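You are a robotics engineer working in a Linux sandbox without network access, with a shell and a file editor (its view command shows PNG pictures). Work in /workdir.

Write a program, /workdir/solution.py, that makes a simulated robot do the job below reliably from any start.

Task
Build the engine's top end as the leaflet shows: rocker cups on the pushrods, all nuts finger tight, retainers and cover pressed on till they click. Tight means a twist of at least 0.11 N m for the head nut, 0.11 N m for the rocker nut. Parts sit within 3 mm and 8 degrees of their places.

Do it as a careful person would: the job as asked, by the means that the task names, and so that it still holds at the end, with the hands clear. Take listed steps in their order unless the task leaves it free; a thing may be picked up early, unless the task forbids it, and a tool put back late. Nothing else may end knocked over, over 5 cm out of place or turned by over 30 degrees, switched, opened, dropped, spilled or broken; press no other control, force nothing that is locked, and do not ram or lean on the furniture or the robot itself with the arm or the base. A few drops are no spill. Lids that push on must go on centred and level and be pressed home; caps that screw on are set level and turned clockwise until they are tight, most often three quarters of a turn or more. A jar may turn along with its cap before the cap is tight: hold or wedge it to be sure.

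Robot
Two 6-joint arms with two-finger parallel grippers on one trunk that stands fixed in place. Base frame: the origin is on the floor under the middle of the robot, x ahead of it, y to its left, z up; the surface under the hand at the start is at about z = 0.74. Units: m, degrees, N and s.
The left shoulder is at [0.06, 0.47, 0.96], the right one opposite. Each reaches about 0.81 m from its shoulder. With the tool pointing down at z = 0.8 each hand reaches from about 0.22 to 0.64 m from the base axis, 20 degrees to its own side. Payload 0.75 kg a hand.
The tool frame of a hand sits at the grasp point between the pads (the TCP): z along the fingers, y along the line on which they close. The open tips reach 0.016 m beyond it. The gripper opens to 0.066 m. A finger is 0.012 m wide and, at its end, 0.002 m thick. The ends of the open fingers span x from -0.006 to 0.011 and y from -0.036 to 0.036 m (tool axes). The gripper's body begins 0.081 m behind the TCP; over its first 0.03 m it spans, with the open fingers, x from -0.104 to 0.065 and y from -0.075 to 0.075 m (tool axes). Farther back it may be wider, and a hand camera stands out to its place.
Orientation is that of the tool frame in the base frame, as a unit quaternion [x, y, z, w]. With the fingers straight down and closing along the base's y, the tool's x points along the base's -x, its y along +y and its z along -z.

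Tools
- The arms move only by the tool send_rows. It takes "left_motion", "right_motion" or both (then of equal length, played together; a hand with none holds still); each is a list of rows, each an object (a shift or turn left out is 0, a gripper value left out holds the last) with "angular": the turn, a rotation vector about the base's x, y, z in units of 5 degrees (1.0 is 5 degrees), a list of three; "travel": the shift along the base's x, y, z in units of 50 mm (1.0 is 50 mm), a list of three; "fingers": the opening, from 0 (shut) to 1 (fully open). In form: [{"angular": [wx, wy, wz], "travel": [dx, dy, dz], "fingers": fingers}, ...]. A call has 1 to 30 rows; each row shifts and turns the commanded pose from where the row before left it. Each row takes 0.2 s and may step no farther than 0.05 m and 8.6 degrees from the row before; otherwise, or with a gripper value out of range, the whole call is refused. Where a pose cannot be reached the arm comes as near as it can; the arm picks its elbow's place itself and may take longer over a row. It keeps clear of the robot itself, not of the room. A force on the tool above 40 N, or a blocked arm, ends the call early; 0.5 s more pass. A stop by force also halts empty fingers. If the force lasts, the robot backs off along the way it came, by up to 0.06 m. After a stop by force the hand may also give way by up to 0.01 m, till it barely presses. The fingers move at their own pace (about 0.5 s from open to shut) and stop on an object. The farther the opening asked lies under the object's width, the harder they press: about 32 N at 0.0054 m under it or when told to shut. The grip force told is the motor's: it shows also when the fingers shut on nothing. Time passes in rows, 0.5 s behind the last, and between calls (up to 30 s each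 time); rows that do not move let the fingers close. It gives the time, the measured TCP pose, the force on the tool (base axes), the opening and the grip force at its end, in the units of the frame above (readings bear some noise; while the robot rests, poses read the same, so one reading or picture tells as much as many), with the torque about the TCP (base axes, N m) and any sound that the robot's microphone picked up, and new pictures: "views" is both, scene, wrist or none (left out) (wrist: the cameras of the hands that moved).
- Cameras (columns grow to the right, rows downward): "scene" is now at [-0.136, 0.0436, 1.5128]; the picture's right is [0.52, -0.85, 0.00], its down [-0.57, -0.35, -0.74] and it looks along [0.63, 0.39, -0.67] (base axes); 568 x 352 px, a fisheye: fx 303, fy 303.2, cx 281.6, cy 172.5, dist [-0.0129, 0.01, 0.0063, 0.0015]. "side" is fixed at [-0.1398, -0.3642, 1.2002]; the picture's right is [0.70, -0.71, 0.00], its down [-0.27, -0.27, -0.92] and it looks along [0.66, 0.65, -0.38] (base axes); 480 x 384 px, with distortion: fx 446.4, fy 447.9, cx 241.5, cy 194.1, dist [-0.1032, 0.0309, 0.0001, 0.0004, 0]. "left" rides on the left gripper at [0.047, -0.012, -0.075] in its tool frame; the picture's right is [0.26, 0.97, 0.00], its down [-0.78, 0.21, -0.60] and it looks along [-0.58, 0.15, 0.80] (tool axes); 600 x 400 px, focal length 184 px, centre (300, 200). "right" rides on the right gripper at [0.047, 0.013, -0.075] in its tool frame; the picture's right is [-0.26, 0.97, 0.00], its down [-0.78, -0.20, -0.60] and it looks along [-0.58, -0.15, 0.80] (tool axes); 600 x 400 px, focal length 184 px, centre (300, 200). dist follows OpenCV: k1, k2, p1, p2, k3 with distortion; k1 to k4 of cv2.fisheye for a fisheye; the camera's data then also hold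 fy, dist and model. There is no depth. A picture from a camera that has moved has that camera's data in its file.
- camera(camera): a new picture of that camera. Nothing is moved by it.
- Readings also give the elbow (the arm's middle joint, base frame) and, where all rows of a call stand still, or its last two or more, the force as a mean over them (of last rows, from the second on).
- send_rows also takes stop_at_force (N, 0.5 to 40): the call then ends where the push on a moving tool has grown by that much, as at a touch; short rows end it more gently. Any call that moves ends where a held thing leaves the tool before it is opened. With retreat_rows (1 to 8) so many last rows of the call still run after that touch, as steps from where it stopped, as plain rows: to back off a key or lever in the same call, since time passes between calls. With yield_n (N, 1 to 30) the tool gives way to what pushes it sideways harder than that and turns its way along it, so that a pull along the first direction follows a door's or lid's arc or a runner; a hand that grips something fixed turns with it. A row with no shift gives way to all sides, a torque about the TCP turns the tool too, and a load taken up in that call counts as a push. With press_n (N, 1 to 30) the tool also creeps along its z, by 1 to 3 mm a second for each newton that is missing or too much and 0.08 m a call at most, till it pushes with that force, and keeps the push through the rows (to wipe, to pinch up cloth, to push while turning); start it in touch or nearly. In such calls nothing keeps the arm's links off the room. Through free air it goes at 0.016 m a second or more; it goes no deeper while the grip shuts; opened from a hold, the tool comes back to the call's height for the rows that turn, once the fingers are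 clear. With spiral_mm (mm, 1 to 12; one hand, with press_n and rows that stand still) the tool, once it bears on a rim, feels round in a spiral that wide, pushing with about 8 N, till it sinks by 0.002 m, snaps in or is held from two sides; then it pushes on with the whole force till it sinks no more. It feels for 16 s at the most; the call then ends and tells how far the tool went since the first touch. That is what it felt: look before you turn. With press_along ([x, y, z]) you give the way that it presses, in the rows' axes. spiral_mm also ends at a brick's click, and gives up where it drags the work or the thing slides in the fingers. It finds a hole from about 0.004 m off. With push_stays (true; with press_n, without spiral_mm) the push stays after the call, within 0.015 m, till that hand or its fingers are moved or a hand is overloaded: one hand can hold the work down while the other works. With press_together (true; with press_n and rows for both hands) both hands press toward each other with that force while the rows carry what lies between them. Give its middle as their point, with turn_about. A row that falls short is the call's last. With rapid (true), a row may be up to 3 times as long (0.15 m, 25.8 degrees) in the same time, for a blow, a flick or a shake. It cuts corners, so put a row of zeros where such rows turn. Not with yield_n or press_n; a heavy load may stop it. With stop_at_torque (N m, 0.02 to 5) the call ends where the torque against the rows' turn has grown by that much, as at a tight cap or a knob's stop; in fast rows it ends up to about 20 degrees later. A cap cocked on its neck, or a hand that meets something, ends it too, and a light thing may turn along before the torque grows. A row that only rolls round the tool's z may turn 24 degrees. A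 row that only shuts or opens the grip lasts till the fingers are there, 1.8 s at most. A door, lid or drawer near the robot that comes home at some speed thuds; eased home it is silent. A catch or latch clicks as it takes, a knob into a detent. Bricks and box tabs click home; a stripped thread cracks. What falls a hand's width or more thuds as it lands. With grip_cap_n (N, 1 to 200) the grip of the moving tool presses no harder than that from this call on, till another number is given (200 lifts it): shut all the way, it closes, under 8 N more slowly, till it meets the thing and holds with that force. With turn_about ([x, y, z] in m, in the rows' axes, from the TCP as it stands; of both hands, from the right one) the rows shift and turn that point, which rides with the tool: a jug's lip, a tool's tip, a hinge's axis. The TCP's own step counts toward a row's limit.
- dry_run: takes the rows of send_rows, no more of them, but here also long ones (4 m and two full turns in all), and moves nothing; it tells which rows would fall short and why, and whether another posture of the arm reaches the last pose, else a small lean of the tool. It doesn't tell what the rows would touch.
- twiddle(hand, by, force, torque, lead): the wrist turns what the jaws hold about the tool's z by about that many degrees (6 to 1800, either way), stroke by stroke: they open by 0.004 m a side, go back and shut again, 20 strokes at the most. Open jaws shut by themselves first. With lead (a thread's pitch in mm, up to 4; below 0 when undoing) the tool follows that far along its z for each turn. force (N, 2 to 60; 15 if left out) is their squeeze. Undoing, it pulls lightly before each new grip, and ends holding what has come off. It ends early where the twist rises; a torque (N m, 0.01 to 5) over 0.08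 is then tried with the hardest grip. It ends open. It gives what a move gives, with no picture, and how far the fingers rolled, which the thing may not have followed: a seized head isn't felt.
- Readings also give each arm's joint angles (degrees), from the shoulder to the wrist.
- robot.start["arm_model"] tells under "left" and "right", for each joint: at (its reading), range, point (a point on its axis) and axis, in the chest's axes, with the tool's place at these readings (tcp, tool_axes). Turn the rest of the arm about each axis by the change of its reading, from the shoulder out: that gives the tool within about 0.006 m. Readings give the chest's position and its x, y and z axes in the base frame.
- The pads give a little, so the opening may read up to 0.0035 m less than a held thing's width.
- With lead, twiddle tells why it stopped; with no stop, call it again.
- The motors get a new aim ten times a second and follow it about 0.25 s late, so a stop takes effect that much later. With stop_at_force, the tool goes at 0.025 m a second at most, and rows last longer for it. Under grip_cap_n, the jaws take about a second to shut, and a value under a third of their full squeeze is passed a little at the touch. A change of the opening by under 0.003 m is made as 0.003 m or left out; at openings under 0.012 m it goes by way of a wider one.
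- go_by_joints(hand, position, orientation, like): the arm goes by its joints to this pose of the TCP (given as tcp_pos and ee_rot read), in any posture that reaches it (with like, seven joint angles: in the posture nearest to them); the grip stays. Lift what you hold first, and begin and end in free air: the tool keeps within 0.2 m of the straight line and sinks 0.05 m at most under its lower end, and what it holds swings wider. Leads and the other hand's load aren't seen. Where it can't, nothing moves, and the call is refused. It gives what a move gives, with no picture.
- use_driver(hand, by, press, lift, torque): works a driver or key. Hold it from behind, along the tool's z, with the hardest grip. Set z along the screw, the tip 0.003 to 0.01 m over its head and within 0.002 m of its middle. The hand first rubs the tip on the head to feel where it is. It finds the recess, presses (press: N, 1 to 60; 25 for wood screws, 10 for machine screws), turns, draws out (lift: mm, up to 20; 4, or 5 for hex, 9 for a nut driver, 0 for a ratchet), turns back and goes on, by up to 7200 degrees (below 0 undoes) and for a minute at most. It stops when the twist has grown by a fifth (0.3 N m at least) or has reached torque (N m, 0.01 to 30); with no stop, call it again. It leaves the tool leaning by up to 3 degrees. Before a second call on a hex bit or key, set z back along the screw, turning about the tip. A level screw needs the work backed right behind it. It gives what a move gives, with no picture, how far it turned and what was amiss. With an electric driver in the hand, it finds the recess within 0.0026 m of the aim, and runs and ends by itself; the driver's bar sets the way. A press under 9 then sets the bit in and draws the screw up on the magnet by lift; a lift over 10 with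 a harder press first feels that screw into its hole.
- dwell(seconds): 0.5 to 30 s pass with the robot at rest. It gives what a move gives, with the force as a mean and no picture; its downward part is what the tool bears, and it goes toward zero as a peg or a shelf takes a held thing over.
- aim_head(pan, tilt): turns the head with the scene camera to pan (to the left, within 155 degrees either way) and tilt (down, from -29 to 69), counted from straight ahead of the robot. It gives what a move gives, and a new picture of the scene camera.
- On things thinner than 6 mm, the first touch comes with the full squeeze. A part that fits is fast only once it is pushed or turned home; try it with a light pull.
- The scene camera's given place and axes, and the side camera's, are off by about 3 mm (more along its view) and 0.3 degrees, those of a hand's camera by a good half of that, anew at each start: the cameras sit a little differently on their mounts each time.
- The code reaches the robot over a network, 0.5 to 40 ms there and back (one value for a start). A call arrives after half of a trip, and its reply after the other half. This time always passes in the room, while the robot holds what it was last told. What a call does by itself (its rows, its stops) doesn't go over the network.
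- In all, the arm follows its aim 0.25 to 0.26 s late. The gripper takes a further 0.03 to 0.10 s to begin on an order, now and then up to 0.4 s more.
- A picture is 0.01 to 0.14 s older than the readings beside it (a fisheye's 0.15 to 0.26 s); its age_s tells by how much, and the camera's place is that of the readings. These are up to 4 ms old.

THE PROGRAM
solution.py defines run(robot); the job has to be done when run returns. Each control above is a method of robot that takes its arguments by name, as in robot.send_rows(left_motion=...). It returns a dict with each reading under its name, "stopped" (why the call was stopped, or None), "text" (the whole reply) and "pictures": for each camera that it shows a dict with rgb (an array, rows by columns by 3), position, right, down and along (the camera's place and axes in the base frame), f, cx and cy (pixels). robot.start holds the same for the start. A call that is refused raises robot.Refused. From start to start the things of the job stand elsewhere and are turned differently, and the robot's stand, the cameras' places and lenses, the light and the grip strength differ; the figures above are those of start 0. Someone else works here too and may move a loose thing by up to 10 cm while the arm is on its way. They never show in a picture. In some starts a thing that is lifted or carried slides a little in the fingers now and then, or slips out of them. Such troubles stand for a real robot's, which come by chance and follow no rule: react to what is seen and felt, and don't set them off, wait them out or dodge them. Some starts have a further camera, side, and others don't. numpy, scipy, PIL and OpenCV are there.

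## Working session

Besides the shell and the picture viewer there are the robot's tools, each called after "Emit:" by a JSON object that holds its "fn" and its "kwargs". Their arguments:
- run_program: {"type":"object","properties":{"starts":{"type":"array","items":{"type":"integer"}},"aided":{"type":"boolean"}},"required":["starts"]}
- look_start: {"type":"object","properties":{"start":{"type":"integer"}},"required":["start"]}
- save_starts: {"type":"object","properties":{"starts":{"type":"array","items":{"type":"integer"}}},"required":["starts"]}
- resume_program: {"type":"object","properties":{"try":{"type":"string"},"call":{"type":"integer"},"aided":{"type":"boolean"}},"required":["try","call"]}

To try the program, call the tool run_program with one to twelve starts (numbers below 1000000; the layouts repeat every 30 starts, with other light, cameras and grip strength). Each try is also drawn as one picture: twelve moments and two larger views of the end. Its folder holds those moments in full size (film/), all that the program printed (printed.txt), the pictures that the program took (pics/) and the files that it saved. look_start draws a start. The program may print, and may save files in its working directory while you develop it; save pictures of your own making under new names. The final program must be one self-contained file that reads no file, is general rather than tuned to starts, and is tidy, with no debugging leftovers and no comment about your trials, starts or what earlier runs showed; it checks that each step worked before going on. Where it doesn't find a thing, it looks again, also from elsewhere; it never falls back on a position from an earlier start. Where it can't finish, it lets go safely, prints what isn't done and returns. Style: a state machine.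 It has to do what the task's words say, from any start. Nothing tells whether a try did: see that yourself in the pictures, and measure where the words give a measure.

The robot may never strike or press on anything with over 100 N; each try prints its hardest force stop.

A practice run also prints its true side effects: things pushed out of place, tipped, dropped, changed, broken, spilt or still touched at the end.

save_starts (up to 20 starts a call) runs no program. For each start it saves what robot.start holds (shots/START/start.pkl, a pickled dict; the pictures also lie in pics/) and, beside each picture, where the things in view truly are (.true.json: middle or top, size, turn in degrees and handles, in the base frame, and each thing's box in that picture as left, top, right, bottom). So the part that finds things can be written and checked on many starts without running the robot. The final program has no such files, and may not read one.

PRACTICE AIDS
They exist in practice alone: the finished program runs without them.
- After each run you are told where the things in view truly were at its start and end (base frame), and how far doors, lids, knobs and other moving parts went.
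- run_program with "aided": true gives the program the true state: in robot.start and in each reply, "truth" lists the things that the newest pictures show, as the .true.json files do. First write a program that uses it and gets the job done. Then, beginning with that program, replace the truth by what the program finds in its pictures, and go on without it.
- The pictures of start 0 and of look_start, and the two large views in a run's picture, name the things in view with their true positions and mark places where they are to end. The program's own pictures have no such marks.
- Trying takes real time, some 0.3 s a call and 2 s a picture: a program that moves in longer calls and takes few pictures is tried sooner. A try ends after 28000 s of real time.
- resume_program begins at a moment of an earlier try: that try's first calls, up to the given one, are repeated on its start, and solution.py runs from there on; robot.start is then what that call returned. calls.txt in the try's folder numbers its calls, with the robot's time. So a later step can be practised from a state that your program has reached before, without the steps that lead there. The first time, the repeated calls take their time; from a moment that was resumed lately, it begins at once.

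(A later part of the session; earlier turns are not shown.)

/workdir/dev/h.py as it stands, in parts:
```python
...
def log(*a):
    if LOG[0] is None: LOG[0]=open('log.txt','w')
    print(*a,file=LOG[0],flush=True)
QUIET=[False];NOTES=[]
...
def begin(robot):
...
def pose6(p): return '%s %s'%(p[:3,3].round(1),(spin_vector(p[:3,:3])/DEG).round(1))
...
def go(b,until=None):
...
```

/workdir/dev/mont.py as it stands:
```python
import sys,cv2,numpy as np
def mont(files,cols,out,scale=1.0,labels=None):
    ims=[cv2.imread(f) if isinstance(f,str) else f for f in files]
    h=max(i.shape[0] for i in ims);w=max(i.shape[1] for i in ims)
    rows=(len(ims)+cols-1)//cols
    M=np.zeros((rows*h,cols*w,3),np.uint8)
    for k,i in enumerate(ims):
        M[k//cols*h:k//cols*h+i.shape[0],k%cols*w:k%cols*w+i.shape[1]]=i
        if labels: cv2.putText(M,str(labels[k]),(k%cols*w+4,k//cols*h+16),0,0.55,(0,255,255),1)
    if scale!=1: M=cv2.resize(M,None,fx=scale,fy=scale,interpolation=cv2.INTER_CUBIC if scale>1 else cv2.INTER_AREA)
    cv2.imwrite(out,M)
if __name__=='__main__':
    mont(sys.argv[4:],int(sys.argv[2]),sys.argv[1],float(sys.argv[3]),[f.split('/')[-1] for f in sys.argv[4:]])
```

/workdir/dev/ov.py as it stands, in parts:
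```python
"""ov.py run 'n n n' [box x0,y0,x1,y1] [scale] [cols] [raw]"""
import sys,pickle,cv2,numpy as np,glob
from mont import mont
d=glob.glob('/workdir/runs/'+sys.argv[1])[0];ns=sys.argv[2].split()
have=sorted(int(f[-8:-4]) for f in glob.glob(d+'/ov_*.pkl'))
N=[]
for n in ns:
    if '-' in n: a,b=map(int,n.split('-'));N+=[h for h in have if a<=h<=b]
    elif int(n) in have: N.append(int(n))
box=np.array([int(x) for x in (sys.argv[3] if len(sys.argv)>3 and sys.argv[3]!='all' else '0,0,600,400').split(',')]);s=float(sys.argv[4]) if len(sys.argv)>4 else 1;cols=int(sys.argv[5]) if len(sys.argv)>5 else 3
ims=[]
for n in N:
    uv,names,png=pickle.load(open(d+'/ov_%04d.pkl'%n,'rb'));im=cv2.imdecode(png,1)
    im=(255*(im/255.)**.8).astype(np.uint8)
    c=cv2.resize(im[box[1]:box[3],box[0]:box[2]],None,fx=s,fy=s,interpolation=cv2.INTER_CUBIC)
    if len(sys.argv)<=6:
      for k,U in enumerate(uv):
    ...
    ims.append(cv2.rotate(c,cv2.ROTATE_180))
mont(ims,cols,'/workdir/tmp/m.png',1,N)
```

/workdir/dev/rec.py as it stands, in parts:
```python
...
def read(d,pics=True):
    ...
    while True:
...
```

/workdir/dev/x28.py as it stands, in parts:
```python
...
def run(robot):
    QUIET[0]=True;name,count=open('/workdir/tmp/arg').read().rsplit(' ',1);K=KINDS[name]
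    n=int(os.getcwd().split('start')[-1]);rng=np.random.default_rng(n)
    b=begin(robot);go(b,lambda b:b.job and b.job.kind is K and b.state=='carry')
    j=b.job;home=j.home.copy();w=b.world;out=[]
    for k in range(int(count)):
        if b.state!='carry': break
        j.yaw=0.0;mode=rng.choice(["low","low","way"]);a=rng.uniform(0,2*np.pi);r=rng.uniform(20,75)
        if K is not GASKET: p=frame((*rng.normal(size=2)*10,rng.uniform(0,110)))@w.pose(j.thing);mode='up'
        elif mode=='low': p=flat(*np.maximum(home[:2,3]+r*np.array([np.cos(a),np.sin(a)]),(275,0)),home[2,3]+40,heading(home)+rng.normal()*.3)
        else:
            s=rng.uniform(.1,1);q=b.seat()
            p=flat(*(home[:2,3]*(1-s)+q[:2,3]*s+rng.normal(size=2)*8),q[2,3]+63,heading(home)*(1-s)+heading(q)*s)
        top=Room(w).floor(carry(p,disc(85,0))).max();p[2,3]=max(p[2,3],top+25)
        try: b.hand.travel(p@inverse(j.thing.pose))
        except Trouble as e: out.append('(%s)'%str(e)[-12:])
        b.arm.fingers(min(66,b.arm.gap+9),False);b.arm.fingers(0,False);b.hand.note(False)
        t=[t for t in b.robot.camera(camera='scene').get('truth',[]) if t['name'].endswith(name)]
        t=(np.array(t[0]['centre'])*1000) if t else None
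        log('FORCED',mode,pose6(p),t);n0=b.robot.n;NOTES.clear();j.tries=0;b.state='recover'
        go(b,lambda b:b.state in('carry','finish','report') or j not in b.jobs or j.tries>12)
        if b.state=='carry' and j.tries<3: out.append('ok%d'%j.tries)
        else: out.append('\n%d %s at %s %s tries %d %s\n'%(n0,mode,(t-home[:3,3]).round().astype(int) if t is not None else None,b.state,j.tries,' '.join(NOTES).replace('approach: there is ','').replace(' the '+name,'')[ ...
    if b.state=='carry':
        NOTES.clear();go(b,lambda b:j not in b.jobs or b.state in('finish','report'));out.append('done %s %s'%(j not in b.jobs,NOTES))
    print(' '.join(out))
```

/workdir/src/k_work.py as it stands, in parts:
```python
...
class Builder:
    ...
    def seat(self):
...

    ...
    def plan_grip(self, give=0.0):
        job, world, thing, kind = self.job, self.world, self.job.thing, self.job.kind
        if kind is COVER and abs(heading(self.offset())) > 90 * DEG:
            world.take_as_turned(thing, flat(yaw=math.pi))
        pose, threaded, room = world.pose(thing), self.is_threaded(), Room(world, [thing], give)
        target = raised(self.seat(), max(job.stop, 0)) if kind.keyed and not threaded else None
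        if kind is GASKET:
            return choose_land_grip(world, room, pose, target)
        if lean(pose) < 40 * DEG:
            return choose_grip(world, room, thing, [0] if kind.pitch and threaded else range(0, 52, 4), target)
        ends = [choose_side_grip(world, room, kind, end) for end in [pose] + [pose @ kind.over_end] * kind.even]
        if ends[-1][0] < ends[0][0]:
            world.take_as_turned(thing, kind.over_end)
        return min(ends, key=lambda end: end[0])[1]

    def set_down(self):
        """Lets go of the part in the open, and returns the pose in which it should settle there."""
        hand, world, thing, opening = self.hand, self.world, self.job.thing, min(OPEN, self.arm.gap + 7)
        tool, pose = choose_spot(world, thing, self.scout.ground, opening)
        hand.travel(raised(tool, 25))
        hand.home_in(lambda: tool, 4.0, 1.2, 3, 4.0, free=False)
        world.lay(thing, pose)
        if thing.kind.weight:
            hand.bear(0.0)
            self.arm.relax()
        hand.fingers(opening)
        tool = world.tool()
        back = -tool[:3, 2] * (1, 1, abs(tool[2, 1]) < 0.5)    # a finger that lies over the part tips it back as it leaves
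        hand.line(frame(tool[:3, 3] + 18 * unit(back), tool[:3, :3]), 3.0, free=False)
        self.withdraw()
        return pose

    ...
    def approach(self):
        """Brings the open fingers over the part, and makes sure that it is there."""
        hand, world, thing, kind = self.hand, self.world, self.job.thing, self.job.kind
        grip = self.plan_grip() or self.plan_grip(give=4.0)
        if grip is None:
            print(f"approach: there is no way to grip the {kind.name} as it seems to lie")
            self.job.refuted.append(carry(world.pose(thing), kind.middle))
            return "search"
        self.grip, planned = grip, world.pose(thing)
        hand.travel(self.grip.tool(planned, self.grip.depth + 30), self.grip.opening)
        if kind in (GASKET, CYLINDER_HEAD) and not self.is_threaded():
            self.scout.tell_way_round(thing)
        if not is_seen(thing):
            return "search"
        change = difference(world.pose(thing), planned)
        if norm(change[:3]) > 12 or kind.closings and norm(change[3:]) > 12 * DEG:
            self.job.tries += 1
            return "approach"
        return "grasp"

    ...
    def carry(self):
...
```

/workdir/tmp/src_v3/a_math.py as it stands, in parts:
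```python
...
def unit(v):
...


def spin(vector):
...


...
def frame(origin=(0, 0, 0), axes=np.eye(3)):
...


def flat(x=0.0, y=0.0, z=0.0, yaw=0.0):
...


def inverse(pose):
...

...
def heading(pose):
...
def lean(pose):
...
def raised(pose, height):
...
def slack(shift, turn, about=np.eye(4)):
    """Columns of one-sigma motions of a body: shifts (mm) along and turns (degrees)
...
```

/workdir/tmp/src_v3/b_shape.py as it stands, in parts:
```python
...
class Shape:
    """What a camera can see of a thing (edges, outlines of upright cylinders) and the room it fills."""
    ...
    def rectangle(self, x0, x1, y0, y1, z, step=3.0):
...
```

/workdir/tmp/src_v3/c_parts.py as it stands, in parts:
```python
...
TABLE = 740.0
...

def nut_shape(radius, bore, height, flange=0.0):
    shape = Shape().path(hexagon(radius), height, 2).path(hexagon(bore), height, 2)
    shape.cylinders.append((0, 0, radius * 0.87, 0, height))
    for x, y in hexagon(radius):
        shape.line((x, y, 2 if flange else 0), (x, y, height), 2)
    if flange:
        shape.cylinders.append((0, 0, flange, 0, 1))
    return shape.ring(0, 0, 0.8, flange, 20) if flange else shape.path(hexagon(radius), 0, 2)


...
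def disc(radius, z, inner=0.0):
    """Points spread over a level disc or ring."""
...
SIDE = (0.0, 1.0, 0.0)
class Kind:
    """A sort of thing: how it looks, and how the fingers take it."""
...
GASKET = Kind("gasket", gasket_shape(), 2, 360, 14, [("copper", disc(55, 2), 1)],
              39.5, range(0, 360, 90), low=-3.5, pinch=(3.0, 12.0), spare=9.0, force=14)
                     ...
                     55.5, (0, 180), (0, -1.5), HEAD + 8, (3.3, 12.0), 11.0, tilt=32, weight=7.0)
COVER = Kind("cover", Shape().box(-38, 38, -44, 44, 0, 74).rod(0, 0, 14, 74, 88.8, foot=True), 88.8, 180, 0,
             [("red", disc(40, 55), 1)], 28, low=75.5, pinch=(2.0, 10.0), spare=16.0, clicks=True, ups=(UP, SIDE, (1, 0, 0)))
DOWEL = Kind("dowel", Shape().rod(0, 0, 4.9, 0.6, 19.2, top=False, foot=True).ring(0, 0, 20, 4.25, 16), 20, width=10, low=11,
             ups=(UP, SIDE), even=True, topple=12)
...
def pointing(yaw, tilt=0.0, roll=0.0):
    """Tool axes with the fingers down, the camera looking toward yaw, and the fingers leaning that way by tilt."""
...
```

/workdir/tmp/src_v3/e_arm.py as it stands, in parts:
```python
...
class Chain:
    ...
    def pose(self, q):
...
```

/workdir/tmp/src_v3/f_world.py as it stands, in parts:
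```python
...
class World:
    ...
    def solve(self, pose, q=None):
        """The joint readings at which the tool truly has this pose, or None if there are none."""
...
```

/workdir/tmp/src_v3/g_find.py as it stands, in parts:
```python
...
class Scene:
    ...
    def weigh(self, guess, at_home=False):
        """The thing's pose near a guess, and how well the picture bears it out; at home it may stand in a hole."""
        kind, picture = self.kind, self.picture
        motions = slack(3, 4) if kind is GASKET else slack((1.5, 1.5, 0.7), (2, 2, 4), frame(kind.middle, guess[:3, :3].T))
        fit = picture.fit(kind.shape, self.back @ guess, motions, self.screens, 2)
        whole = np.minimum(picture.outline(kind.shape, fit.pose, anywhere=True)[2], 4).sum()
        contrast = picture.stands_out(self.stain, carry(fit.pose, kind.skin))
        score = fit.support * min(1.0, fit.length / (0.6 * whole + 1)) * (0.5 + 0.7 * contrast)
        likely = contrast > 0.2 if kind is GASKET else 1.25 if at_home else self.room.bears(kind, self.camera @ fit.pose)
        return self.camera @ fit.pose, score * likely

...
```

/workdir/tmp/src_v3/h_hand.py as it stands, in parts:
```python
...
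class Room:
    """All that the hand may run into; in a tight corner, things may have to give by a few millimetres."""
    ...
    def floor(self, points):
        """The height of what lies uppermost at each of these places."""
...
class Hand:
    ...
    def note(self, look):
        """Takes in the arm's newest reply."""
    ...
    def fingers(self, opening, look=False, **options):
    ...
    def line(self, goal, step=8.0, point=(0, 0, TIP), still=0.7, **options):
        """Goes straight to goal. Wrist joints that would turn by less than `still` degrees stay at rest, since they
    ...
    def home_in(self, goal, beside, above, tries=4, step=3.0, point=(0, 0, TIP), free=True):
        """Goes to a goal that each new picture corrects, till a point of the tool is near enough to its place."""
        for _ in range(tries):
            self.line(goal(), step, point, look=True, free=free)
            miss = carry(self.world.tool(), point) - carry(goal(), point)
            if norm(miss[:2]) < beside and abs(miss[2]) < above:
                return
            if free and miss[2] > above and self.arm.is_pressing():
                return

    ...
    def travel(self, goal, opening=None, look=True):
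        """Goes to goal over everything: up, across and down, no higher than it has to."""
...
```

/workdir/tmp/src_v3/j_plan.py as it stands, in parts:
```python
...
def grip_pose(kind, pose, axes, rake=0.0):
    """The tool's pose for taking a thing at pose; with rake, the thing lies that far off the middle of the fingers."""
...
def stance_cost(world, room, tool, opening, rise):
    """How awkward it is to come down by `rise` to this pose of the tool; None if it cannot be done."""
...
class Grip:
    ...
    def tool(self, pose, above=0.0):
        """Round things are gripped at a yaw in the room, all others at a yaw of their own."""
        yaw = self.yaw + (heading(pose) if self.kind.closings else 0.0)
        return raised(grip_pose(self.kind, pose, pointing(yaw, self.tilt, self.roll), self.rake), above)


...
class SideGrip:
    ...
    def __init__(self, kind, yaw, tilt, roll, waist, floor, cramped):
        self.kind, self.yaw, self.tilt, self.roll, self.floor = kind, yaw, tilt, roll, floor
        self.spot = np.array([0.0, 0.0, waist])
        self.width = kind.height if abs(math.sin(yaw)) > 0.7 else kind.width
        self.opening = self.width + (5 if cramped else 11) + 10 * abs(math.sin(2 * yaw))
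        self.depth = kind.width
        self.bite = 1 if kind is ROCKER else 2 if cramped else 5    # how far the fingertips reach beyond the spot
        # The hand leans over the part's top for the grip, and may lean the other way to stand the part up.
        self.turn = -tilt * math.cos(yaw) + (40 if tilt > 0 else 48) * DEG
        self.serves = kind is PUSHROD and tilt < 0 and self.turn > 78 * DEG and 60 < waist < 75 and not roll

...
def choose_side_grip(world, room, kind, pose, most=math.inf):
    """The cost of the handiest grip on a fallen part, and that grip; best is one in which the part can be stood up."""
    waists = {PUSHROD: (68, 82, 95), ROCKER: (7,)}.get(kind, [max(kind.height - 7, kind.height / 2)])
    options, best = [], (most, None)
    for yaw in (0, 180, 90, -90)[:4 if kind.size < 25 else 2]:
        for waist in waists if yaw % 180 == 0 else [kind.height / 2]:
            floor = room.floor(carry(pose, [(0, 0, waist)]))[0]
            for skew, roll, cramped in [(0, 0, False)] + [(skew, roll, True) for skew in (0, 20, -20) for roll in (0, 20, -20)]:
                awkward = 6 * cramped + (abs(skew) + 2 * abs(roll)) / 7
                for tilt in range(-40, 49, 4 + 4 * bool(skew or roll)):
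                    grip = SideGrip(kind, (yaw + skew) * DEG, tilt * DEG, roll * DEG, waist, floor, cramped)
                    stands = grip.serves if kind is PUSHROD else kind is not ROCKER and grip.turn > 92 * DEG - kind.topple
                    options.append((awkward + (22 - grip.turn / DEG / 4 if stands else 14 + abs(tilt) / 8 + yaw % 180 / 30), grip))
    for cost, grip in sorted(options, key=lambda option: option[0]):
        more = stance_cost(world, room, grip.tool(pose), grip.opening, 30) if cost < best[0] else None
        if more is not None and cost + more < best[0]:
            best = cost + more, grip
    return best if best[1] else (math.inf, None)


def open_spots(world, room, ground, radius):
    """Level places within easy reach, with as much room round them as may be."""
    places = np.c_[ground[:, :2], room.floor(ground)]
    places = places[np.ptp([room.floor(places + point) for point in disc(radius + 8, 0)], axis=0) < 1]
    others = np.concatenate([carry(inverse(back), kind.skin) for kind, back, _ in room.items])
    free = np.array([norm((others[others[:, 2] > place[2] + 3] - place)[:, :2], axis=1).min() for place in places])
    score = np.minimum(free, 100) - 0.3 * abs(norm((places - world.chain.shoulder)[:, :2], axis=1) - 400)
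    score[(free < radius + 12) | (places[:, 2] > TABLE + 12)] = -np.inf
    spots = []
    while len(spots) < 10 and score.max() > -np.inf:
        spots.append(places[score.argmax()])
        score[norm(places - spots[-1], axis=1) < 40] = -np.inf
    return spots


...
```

View /workdir/runs/078_start112/film.png

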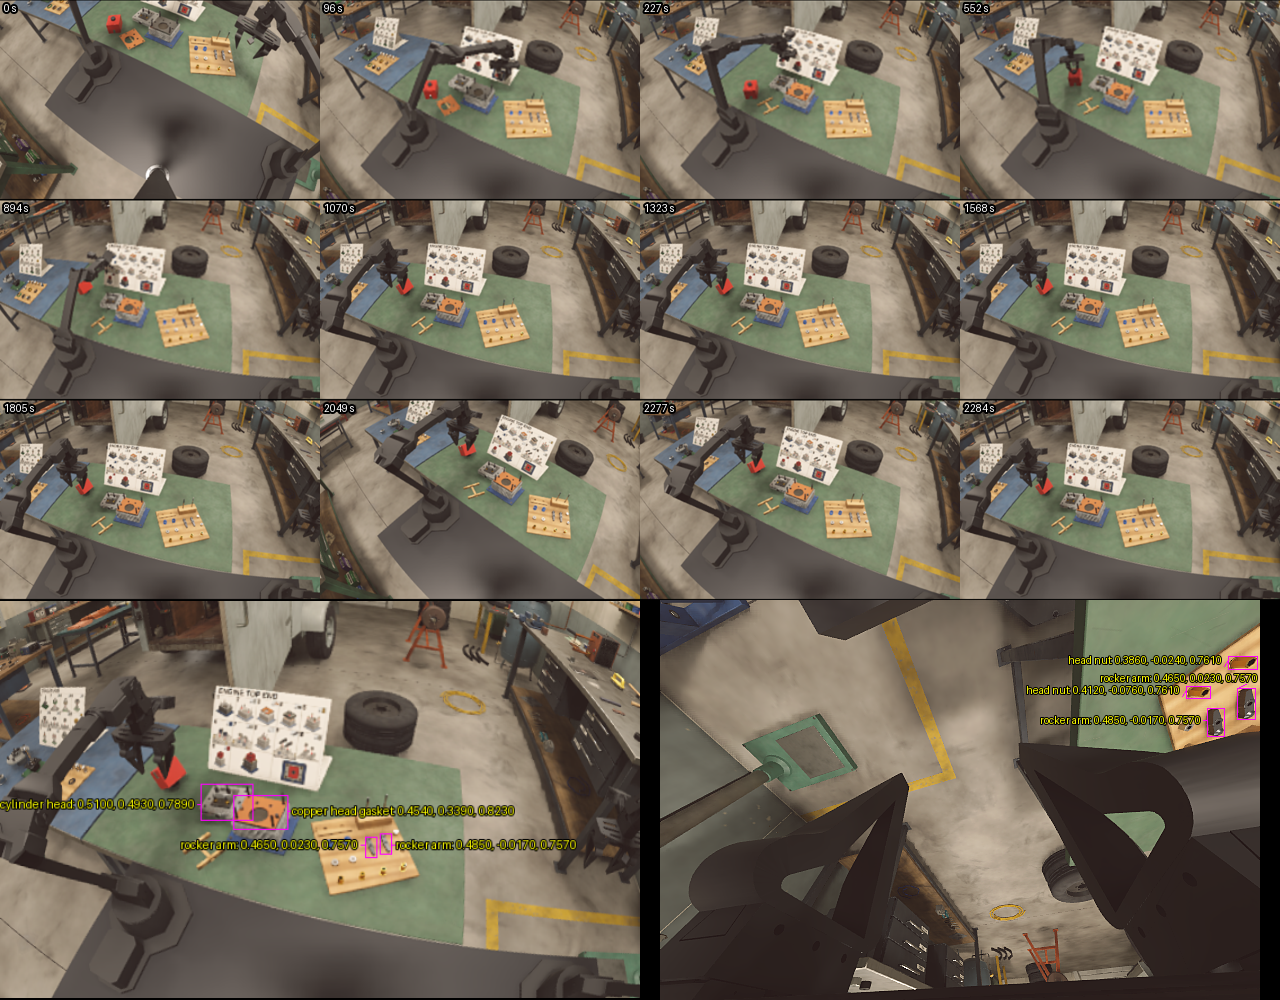

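```bash
cd /workdir && awk '/^== 78 search/,/^== 94 approach/' runs/078_start112/log.txt | cut -c1-210; cd dev; python3 ov.py 078_start112 '80 81 82 83' 100,40,500,300 1.5 2
```

```text
== 78 search head left 16 tries 1 cpu 57
  79 t235 travel err [-0.5 -1.   0.5] [ 0.2 -0.8  0.2] F[-5  1 -2] gap 65.8/0N block:0.58 tray:0.40 cover:0.86 head:0.33  
    found 0.64 [521.5 492.4 745. ] [ -2.5  -2.8 -90.9] lean 3 8s
  80 t248 travel err [-0.6  0.5 -0.8] [-0.4  0.3  0.2] F[-5  1  0] gap 65.8/0N block:0.54 cover:0.80 head:0.64  
    found 0.61 [521.5 493.4 741.9] [ -1.8  -2.8 -91. ] lean 3 15s
== 80 approach head left 16 tries 2 cpu 81
  81 t268 travel err [ 1.8 -0.2  0.3] [-0.5 -0.1  0.6] F[ 4  1 -1] gap 65.8/0N block:0.55 head:0.69  
    Grip yaw 90 tilt 28 rake 0 [ -4.  14. 114.   8.  26. -10.] [520.  491.6 743.3] [ -3.   -3.5 -90.4]
== 81 grasp head left 16 tries 2 cpu 82
  82 t271 line err [-0.3 -0.2 -0.1] [-0.6  0.2  0.2] F[2 1 1] gap 65.8/0N block:0.56 head:0.62  
  83 t275 line err [ 0.4 -1.  -0.9] [ 0.2  0.1 -0. ] F[1 0 1] gap 65.8/0N head:0.53  
  84 t276 fingers  F[0 2 5] gap 62.6/29N   
!! grasp: the fingers missed the head
== 84 recover head left 16 tries 3 cpu 82
  86 t278 fingers  F[1 0 0] gap 66.0/0N   
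  87 t282 line err [-1.3  0.2  0.3] [-0.   0.1  0.1] F[-1  0 -2] gap 66.0/0N block:0.56 head:0.64  
== 87 approach head left 16 tries 3 cpu 82
  88 t284 travel err [-0.6 -0.2 -0.3] [0.2 0.1 0.1] F[-3  0  0] gap 66.0/0N block:0.51 head:0.70  
    Grip yaw 90 tilt 12 rake 0 [ -3.  20. 100.   2.  50.  -5.] [519.9 491.6 743.1] [ -3.2  -3.4 -90.3]
== 88 grasp head left 16 tries 3 cpu 83
  89 t286 line err [-0.4 -0.6 -0.2] [0.2 0.1 0. ] F[2 0 1] gap 66.0/0N block:0.52 head:0.73  
  90 t290 line err [ 0.1  0.5 -0.6] [0.4 0.  0.2] F[1 0 1] gap 66.0/0N head:0.62  
  91 t291 fingers  F[-1  1  9] gap 62.6/30N   
!! grasp: the fingers missed the head
== 91 recover head left 16 tries 4 cpu 84
  93 t294 fingers  F[0 0 0] gap 66.0/0N   
  94 t298 line err [-0.5  0.8  0.1] [-0.2  0.   0.2] F[ 0  0 -3] gap 66.0/0N block:0.52 head:0.73  
== 94 approach head left 16 tries 4 cpu 84
```

View /workdir/tmp/m.png

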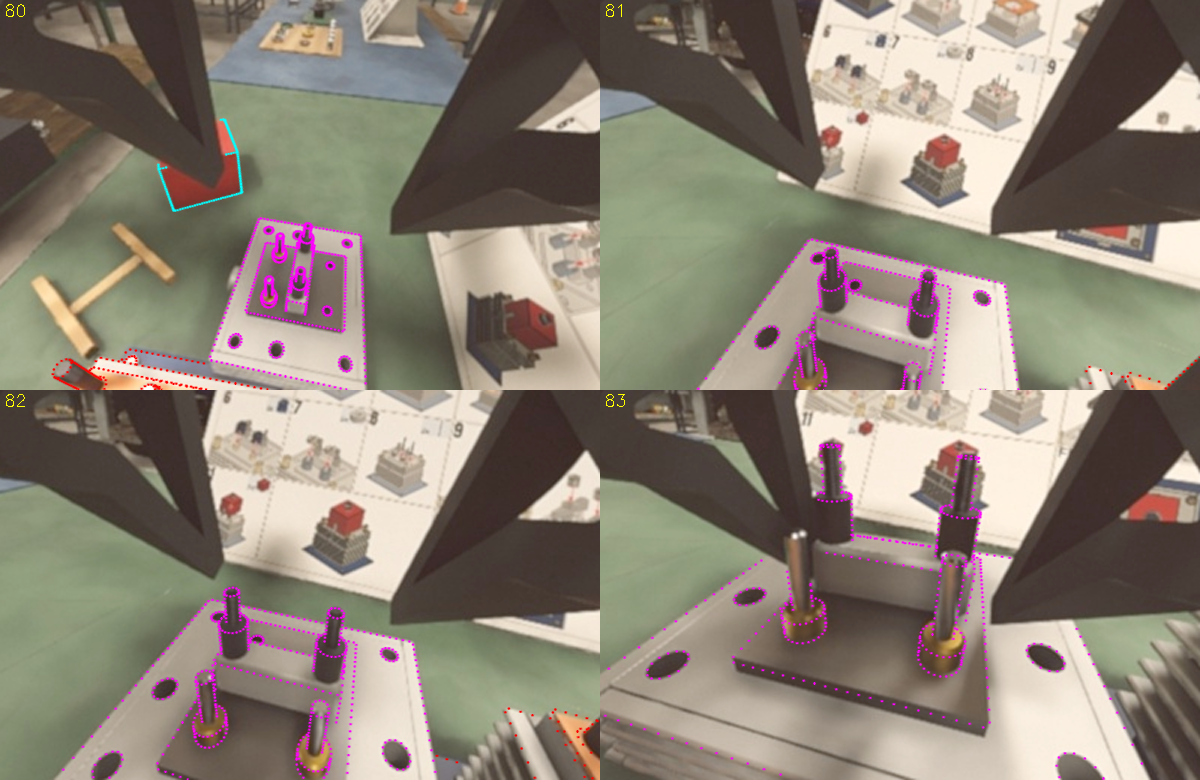

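```bash
cd /workdir && awk '/^== 93 recover/,/^== 125/' runs/078_start103/log.txt | cut -c1-250 | head -34; cd dev; python3 ov.py 078_start103 '97-106' 100,40,500,300 1 3
```

```text
== 93 recover cover left 1 tries 0 cpu 0
  95 t272 fingers  F[0 0 0] gap 43.8/0N   
  96 t274 line err [-0.  0.  2.] [ 0.  0. -0.] F[ 0  0 -2] gap 43.8/0N block:0.69 tray:0.58 cover:0.29 head:0.68  
== 96 search cover left 1 tries 0 cpu 0
  97 t277 travel err [ 0.9 -0.6 -0.7] [-0.1 -0.1  0. ] F[3 1 1] gap 65.7/0N block:0.49 cover:0.02 head:0.91  
    found 0.89 [453.9 520.7 777.4] [ 68.8 -69.3  69.4] lean 90 5s
  98 t289 travel err [-0.  -0.3  0.1] [ 0.   0.3 -0.2] F[-4  1  0] gap 65.7/0N block:0.74 cover:0.73 head:0.70  
    found 0.84 [453.2 521.5 778.2] [ 69.1 -69.6  68.6] lean 90 12s
== 98 approach cover left 1 tries 1 cpu 19
  99 t306 travel err [0.3 0.8 1.1] [-0.1 -0.1 -0.1] F[1 0 1] gap 38.7/0N block:0.69 cover:0.72 head:0.74  
    SideGrip yaw 180 tilt -20 rake 0 [ -7.  20. 108.  26.  56.  68.] [453.3 521.3 778.1] [ 69.4 -69.2  68.8]
== 99 grasp cover left 1 tries 1 cpu 20
  100 t308 line err [ 1.3 -1.4  4.3] [-0.2 -0.5  0.5] F[ 0 -1  8] gap 38.7/0N block:0.70 cover:0.67 head:0.75  
    >> 101 stopped in row 9 (left hand): the force on the tool passed its limit at 43 N (the readings are from after the stop); the commanded pose is now the measured one
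  103 t311 line err [ 3.5 -5.6 37.3] [-1.4 -1.1  1.4] F[-1  1  4] gap 39.0/1N block:0.68 cover:0.48 head:0.74  
    >> 104 stopped in row 9 (left hand): the force on the tool passed its limit at 41 N (the readings are from after the stop); the commanded pose is now the measured one
  106 t315 line err [ 5.4 -7.4 37.8] [-1.9 -1.7  2.1] F[ 0  0 -1] gap 41.7/0N block:0.64 cover:0.08 head:0.76  
    >> 107 stopped in row 12 (left hand): the force on the tool passed its limit at 44 N (the readings are from after the stop); the commanded pose is now the measured one
  109 t319 line err [ 7.6 -5.8 29.7] [-1.3 -1.8  2. ] F[0 0 2] gap 39.9/1N block:0.61 cover:0.08 head:0.66  
  110 t320 fingers  F[1 0 0] gap 0.0/26N   
!! grasp: the fingers missed the cover
== 110 recover cover left 1 tries 2 cpu 21
  112 t322 fingers  F[ 1  0 -1] gap 43.8/0N   
  113 t324 line err [-0.7  0.8 -0.4] [ 0.2  0.  -0.1] F[-1  0 -2] gap 43.8/0N block:0.55 cover:0.10 head:0.67  
== 113 approach cover left 1 tries 2 cpu 21
  114 t328 travel err [ 0.1  0.5 -0.6] [0.2 0.1 0.1] F[1 0 1] gap 38.7/0N block:0.55 cover:0.03 head:0.68  
    SideGrip yaw 180 tilt -36 rake 0 [-14.  25. 107.  41.  64.  53.] [453.3 521.2 777.9] [ 69.4 -69.4  69. ]
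== 114 search cover left 1 tries 2 cpu 22
  115 t332 travel err [ 0.6 -0.3  0.6] [-0.3 -0.3  0.2] F[ 3  1 -1] gap 65.7/0N block:0.56 cover:0.02 head:0.81  
    found 0.80 [458.2 523.6 777.4] [ 69.6 -68.7  70.1] lean 90 5s
  116 t344 travel err [0.1 0.9 0.4] [ 0.1  0.1 -0.1] F[-5  1 -1] gap 65.7/0N block:0.72 cover:0.75 head:0.70  
    found 0.82 [458.  524.6 777.6] [ 69.1  69.8 -69.1] lean 90 10s
== 116 approach cover left 1 tries 3 cpu 38
  117 t360 travel err [-0.8 -0.3  0.8] [ 0.1 -0.  -0.2] F[2 0 1] gap 38.7/0N block:0.55 cover:0.81 head:0.70  
```

View /workdir/tmp/m.png

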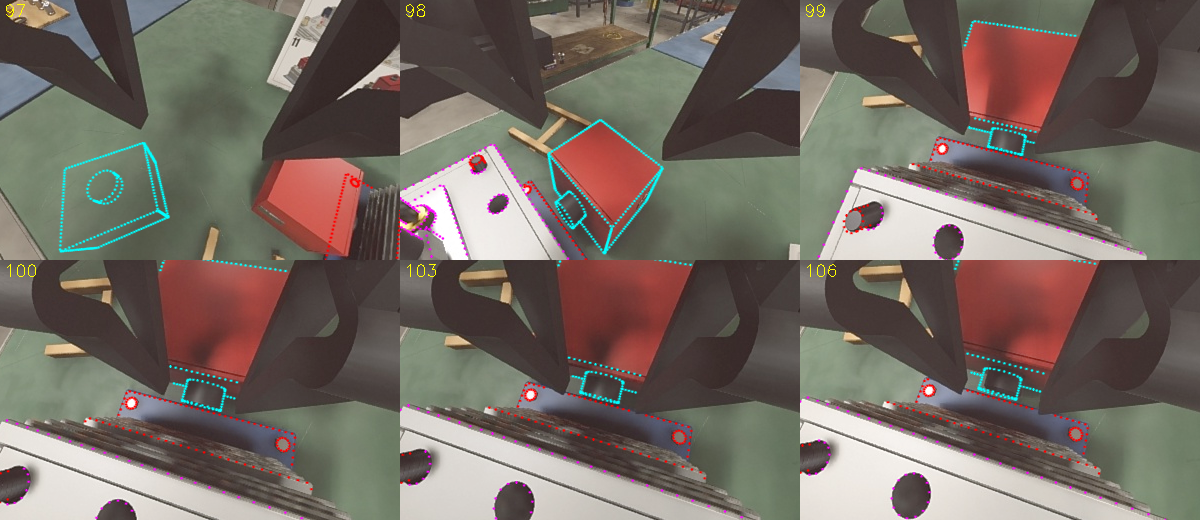

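```bash
cd /workdir && awk '/^== 79 recover/,/^== 135/' runs/078_start111/log.txt | grep -E "Grip|!!|spot|>>|fingers  F.* [0-9]+N" | cut -c1-130 | head -24; cd dev; python3 ov.py 078_start102 '84-88' all 0.6 3 raw; cp /workdir/tmp/m.png /workdir/tmp/m1.png;  python3 ov.py 078_start116 '106-112' all 0.6 3 raw; python3 -c "
import cv2,numpy as np
a,b=cv2.imread('/workdir/tmp/m1.png'),cv2.imread('/workdir/tmp/m.png');cv2.imwrite('/workdir/tmp/m.png',np.r_[a[:240],b[:480]])"
```

```text
    SideGrip yaw 180 tilt 0 rake 0 [ -3.  19. 107.  -2.  58.  90.] [453.3 573.7 778.3] [ 68.6  70.2 -66.8]
    >> 89 stopped in row 7 (left hand): the force on the tool passed its limit at 51 N (the readings are from after the stop); the
    >> 92 stopped in row 8 (left hand): the force on the tool passed its limit at 50 N (the readings are from after the stop); the
    >> 95 stopped in row 11 (left hand): the force on the tool passed its limit at 40 N (the readings are from after the stop); th
!! grasp: the fingers missed the cover
    SideGrip yaw 180 tilt 0 rake 0 [ -3.  20. 107.  -2.  58.  89.] [453.5 573.9 778.4] [ 71.1 -69.1  71.1]
    SideGrip yaw 180 tilt 0 rake 0 [ -4.  18. 110.  -2.  56.  83.] [447.  576.5 778.2] [ 72.   68.1 -70.7]
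    >> 107 stopped in row 7 (left hand): the force on the tool passed its limit at 48 N (the readings are from after the stop); th
    >> 110 stopped in row 6 (left hand): the force on the tool passed its limit at 48 N (the readings are from after the stop); th
    >> 113 stopped in row 8 (left hand): the force on the tool passed its limit at 50 N (the readings are from after the stop); th
!! grasp: the fingers missed the cover
    SideGrip yaw 0 tilt 4 rake 0 [  -5.   18.  109.    3.   56. -101.] [448.2 576.8 778. ] [ 67.5 -71.2  67.2]
    SideGrip yaw 0 tilt 4 rake 0 [  -5.   19.  108.    3.   58. -100.] [451.6 576.9 778.2] [ 70.7  68.3 -71.1]
    >> 127 stopped in row 7 (left hand): the force on the tool passed its limit at 50 N (the readings are from after the stop); th
    spot tool lean 4 part lean 90 settles [329.5 627.8 784. ] [-23.6  87.7  23.5] 1s
    SideGrip yaw 0 tilt -40 rake 0 [-29.  46.  70.  -4. 108.  -3.] [318.9 628.3 778.9] [-110.9  -26.4 -113. ]
    spot tool lean 49 part lean 0 settles [440. 690. 740.] [  -0.   -0. -150.] 1s
    Grip yaw -24 tilt 0 rake 0 [-29.  24.  94.  -3.  66. -53.] [438.7 689.3 740.2] [  -0.6    0.4 -150.3]
    >> 161 heard: thud
    Grip yaw 0 tilt 0 rake 0 [ -7.  19. 101.  -2.  63.  -8.] [466.8 525.9 739.3] [ -0.3  -0.6 -89.8]
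    >> 174 heard: thud
    Grip yaw 0 tilt 0 rake 0 [ -7.  19. 102.  -2.  63.  -7.] [464.5 527.2 739.2] [ -0.2  -0.5 -90.1]
    >> 187 heard: thud
    Grip yaw 12 tilt 0 rake 0 [ -6.  19. 102.  -2.  63.   6.] [464.4 514.7 738.8] [ -0.1  -0.3 -53.6]
```

View /workdir/tmp/m.png

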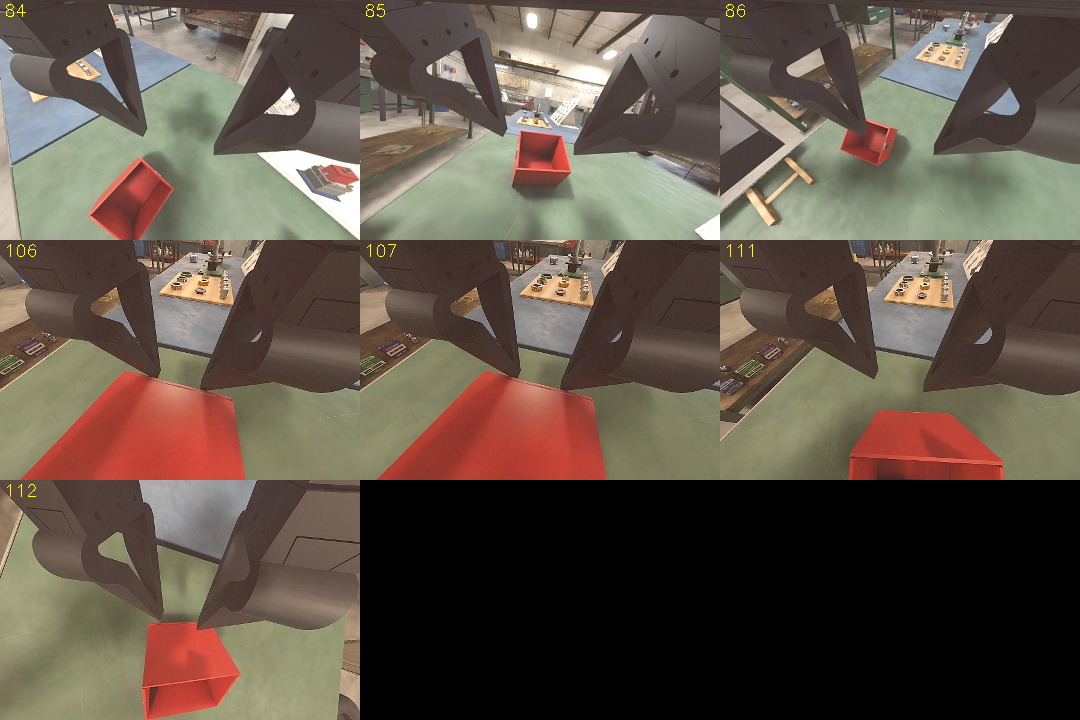

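```bash
cd /workdir && grep -l "out of reach" runs/05[68]*/log.txt | wc -l; grep -h ">>.*out of reach" runs/05[68]*/log.txt | cut -c1-160 | head -5; python3 - <<'E'
def sub(p,*pairs):
    s=open('src/'+p).read()
    for a,b in pairs:
        assert s.count(a)==1,(p,a,s.count(a))
        s=s.replace(a,b)
    open('src/'+p,'w').write(s)
sub('c_parts.py',
('''COVER = Kind("cover", Shape().box(-38, 38, -44, 44, 0, 74).rod(0, 0, 14, 74, 88.8, foot=True), 88.8, 180, 0,
             [("red", disc(40, 55), 1)], 28, low=75.5, pinch=(2.0, 10.0), spare=16.0, clicks=True, ups=(UP, SIDE, (1, 0, 0)))
''','''COVER = Kind("cover", cover_shape(), 88.8, 180, 0, [("red", disc(40, 55), 1)], 28, low=75.5, pinch=(2.0, 10.0), spare=16.0, clicks=True,
             ups=(UP, SIDE, (1, 0, 0), (0.53, 0, -0.85), (0, 0.44, -0.9), (0, 0.01, -1)))
'''),
('''def nut_shape(''','''def cover_shape():
    return Shape().box(-38, 38, -44, 44, 0, 74).rectangle(-35.4, 35.4, -41.4, 41.4, 0).rod(0, 0, 14, 74, 88.8, foot=True)


def nut_shape('''))
sub('g_find.py',('motions = slack(3, 4) if kind is GASKET else','motions = slack(3, 4) if kind.tints else'))
sub('h_hand.py',('''            self.line(goal(), step, point, look=True, free=free)
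            miss''','''            if not self.line(goal(), step, point, look=True, free=free):
                return
            miss'''))
sub('j_plan.py',
('''        """Round things are gripped at a yaw in the room, all others at a yaw of their own."""
        yaw = self.yaw + (heading(pose) if self.kind.closings else 0.0)
        return raised(grip_pose(self.kind, pose, pointing(yaw, self.tilt, self.roll), self.rake), above)
''','''        """Round things are gripped at a yaw in the room, all others at a yaw of their own. The hand leans with a big one."""
        yaw, level = self.yaw + (heading(pose) if self.kind.closings else 0.0), flat(*pose[:3, 3], heading(pose))
        tool = raised(grip_pose(self.kind, level, pointing(yaw, self.tilt, self.roll), self.rake), above)
        return pose @ inverse(level) @ tool if self.kind.tints else tool
'''),
('''        self.turn = -tilt * math.cos(yaw) + (40 if tilt > 0 else 48) * DEG
''','''        self.over = -tilt * math.cos(yaw)
        self.turn = self.over + (40 if tilt > 0 else 48) * DEG
'''),
('''                    options.append((awkward''','''                    if kind is not COVER or grip.over > 19 * DEG and not skew:    # the fingers have to clear the cover's body
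                        options.append((awkward'''),
('''def open_spots(''','''class RimGrip:
    """A grip on a wall of the cover, at its open end."""

    def __init__(self, bearing, yaw, tilt):
        self.yaw, self.tilt = yaw, tilt
        self.spot = spin(bearing * UP)[:, 0] * (36.7, 42.7, 0) + 9 * UP
        self.width, self.opening, self.depth, self.serves = 2.6, 20.0, 18.0, False

    def tool(self, pose, above=0.0):
        axes = COVER.over_end[:3, :3] @ pointing(self.yaw, self.tilt)
        return pose @ frame(self.spot - above * UP - axes @ COVER.pinch, axes)


def choose_rim_grip(world, room, pose):
    """The handiest grip on a fallen cover whose knob cannot be got at. The more the hand leans, the better it lays the cover down."""
    best = (math.inf, None)
    for bearing, way, tilt in itertools.product(range(0, 360, 90), (-90, 90), range(-60, 61, 10)):
        grip = RimGrip(bearing * DEG, (bearing + way) * DEG, tilt * DEG)
        costs = [stance_cost(world, room, grip.tool(pose, above), grip.opening, 30) for above in (0, grip.depth + 30)]
        if None not in costs and lean(grip.tool(pose)) > 120 * DEG:
            best = min(best, (sum(costs) - abs(tilt) / 8, grip), key=lambda pair: pair[0])
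    return best[1]


def open_spots('''))
sub('k_work.py',
('''        ends = [choose_side_grip(world''','''        if kind is COVER:
            return lean(pose) < 110 * DEG and choose_side_grip(world, room, kind, pose)[1] or choose_rim_grip(world, room, pose)
        ends = [choose_side_grip(world'''),
('''        back = -tool[:3, 2] * (1, 1, abs(tool[2, 1]) < 0.5)    # a finger that lies over the part tips it back as it leaves
        hand.line(frame(tool[:3, 3] + 18 * unit(back), tool[:3, :3]), 3.0, free=False)
''','''        back = 18 * unit(-tool[:3, 2] * (1, 1, abs(tool[2, 1]) < 0.5))    # a finger that lies over the part tips it back as it leaves
        if isinstance(self.grip, RimGrip):
            back = -28 * pose[:3, 2]
        hand.line(frame(tool[:3, 3] + back, tool[:3, :3]), 3.0, free=False)
'''))
E
python3 dev/lint.py | grep -v "unused local\|undefined .* top"
cat > dev/x29.py <<'E'
"""the cover (or head) is let fall, tilted at random, on the way up"""
from h import *
import h
def run(robot):
    QUIET[0]=True;mode,count=open('/workdir/tmp/arg').read().split()
    n=int(os.getcwd().split('start')[-1]);rng=np.random.default_rng(n+int(count))
    b=begin(robot)
    if b.job is None: go(b,lambda b:b.job and b.job.kind is DOWEL)
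    if mode=='cover':
        b.jobs=b.jobs[-1:];b.state='next';w=b.world;b.jobs[0].base=b.block
    else: b.jobs=b.jobs[3:4];b.state='next'
    go(b,lambda b:b.state in('carry','finish','report'))
    j=b.job;w=b.world;out=[];home=j.home.copy()
    for k in range(int(count)):
        if b.state!='carry': break
        j.yaw=0.0;q=b.seat()
        if mode=='cover':
            p=flat(rng.uniform(360,470),rng.uniform(690,730),TABLE+rng.uniform(60,130),rng.uniform(-2.2,-1));a=rng.uniform(0,7)
            p=p@frame(axes=spin(np.array([np.cos(a),np.sin(a),0])*rng.uniform(25,45)*DEG))
            if w.solve(p@inverse(j.thing.pose)) is None: p=flat(*p[:3,3],heading(p))
        else:
            s=rng.uniform(0,.45);p=flat(*(home[:2,3]*(1-s)+q[:2,3]*s)*(.95,1),TABLE+rng.uniform(110,150) if s>.15 else TABLE+rng.uniform(30,150),heading(q))
            p[2,3]=max(p[2,3],Room(w).floor(carry(p,disc(100,0))).max()+20)
        try: b.hand.travel(p@inverse(j.thing.pose))
        except Trouble as e: out.append('(%s)'%str(e)[-12:])
        b.arm.fingers(min(66,b.arm.gap+9),False);b.arm.fingers(0,False);b.hand.note(False)
        log('FORCED',pose6(p));n0=b.robot.n;NOTES.clear();j.tries=0;b.state='recover'
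        go(b,lambda b:b.state in('carry','finish','report') or j not in b.jobs or j.tries>8)
        if b.state=='carry' and j.tries<4: out.append('ok%d(%s)'%(j.tries,NOTES[1][-3:] if len(NOTES)>1 else ''))
        else: out.append('\n%d %s tries %d %s\n'%(n0,b.state,j.tries,' '.join(NOTES).replace('approach: there is ','').replace(' the cover','')[:170]))
    print(' '.join(out))
E
echo "cover 6" > tmp/arg
```

```text
0
unused globals {'run'}
unknown attrs ['product', 'start', 'Refused', 'send_rows', 'go_by_joints', 'query', 'aim_head']
unused attrs []
long lines [] 2564
```

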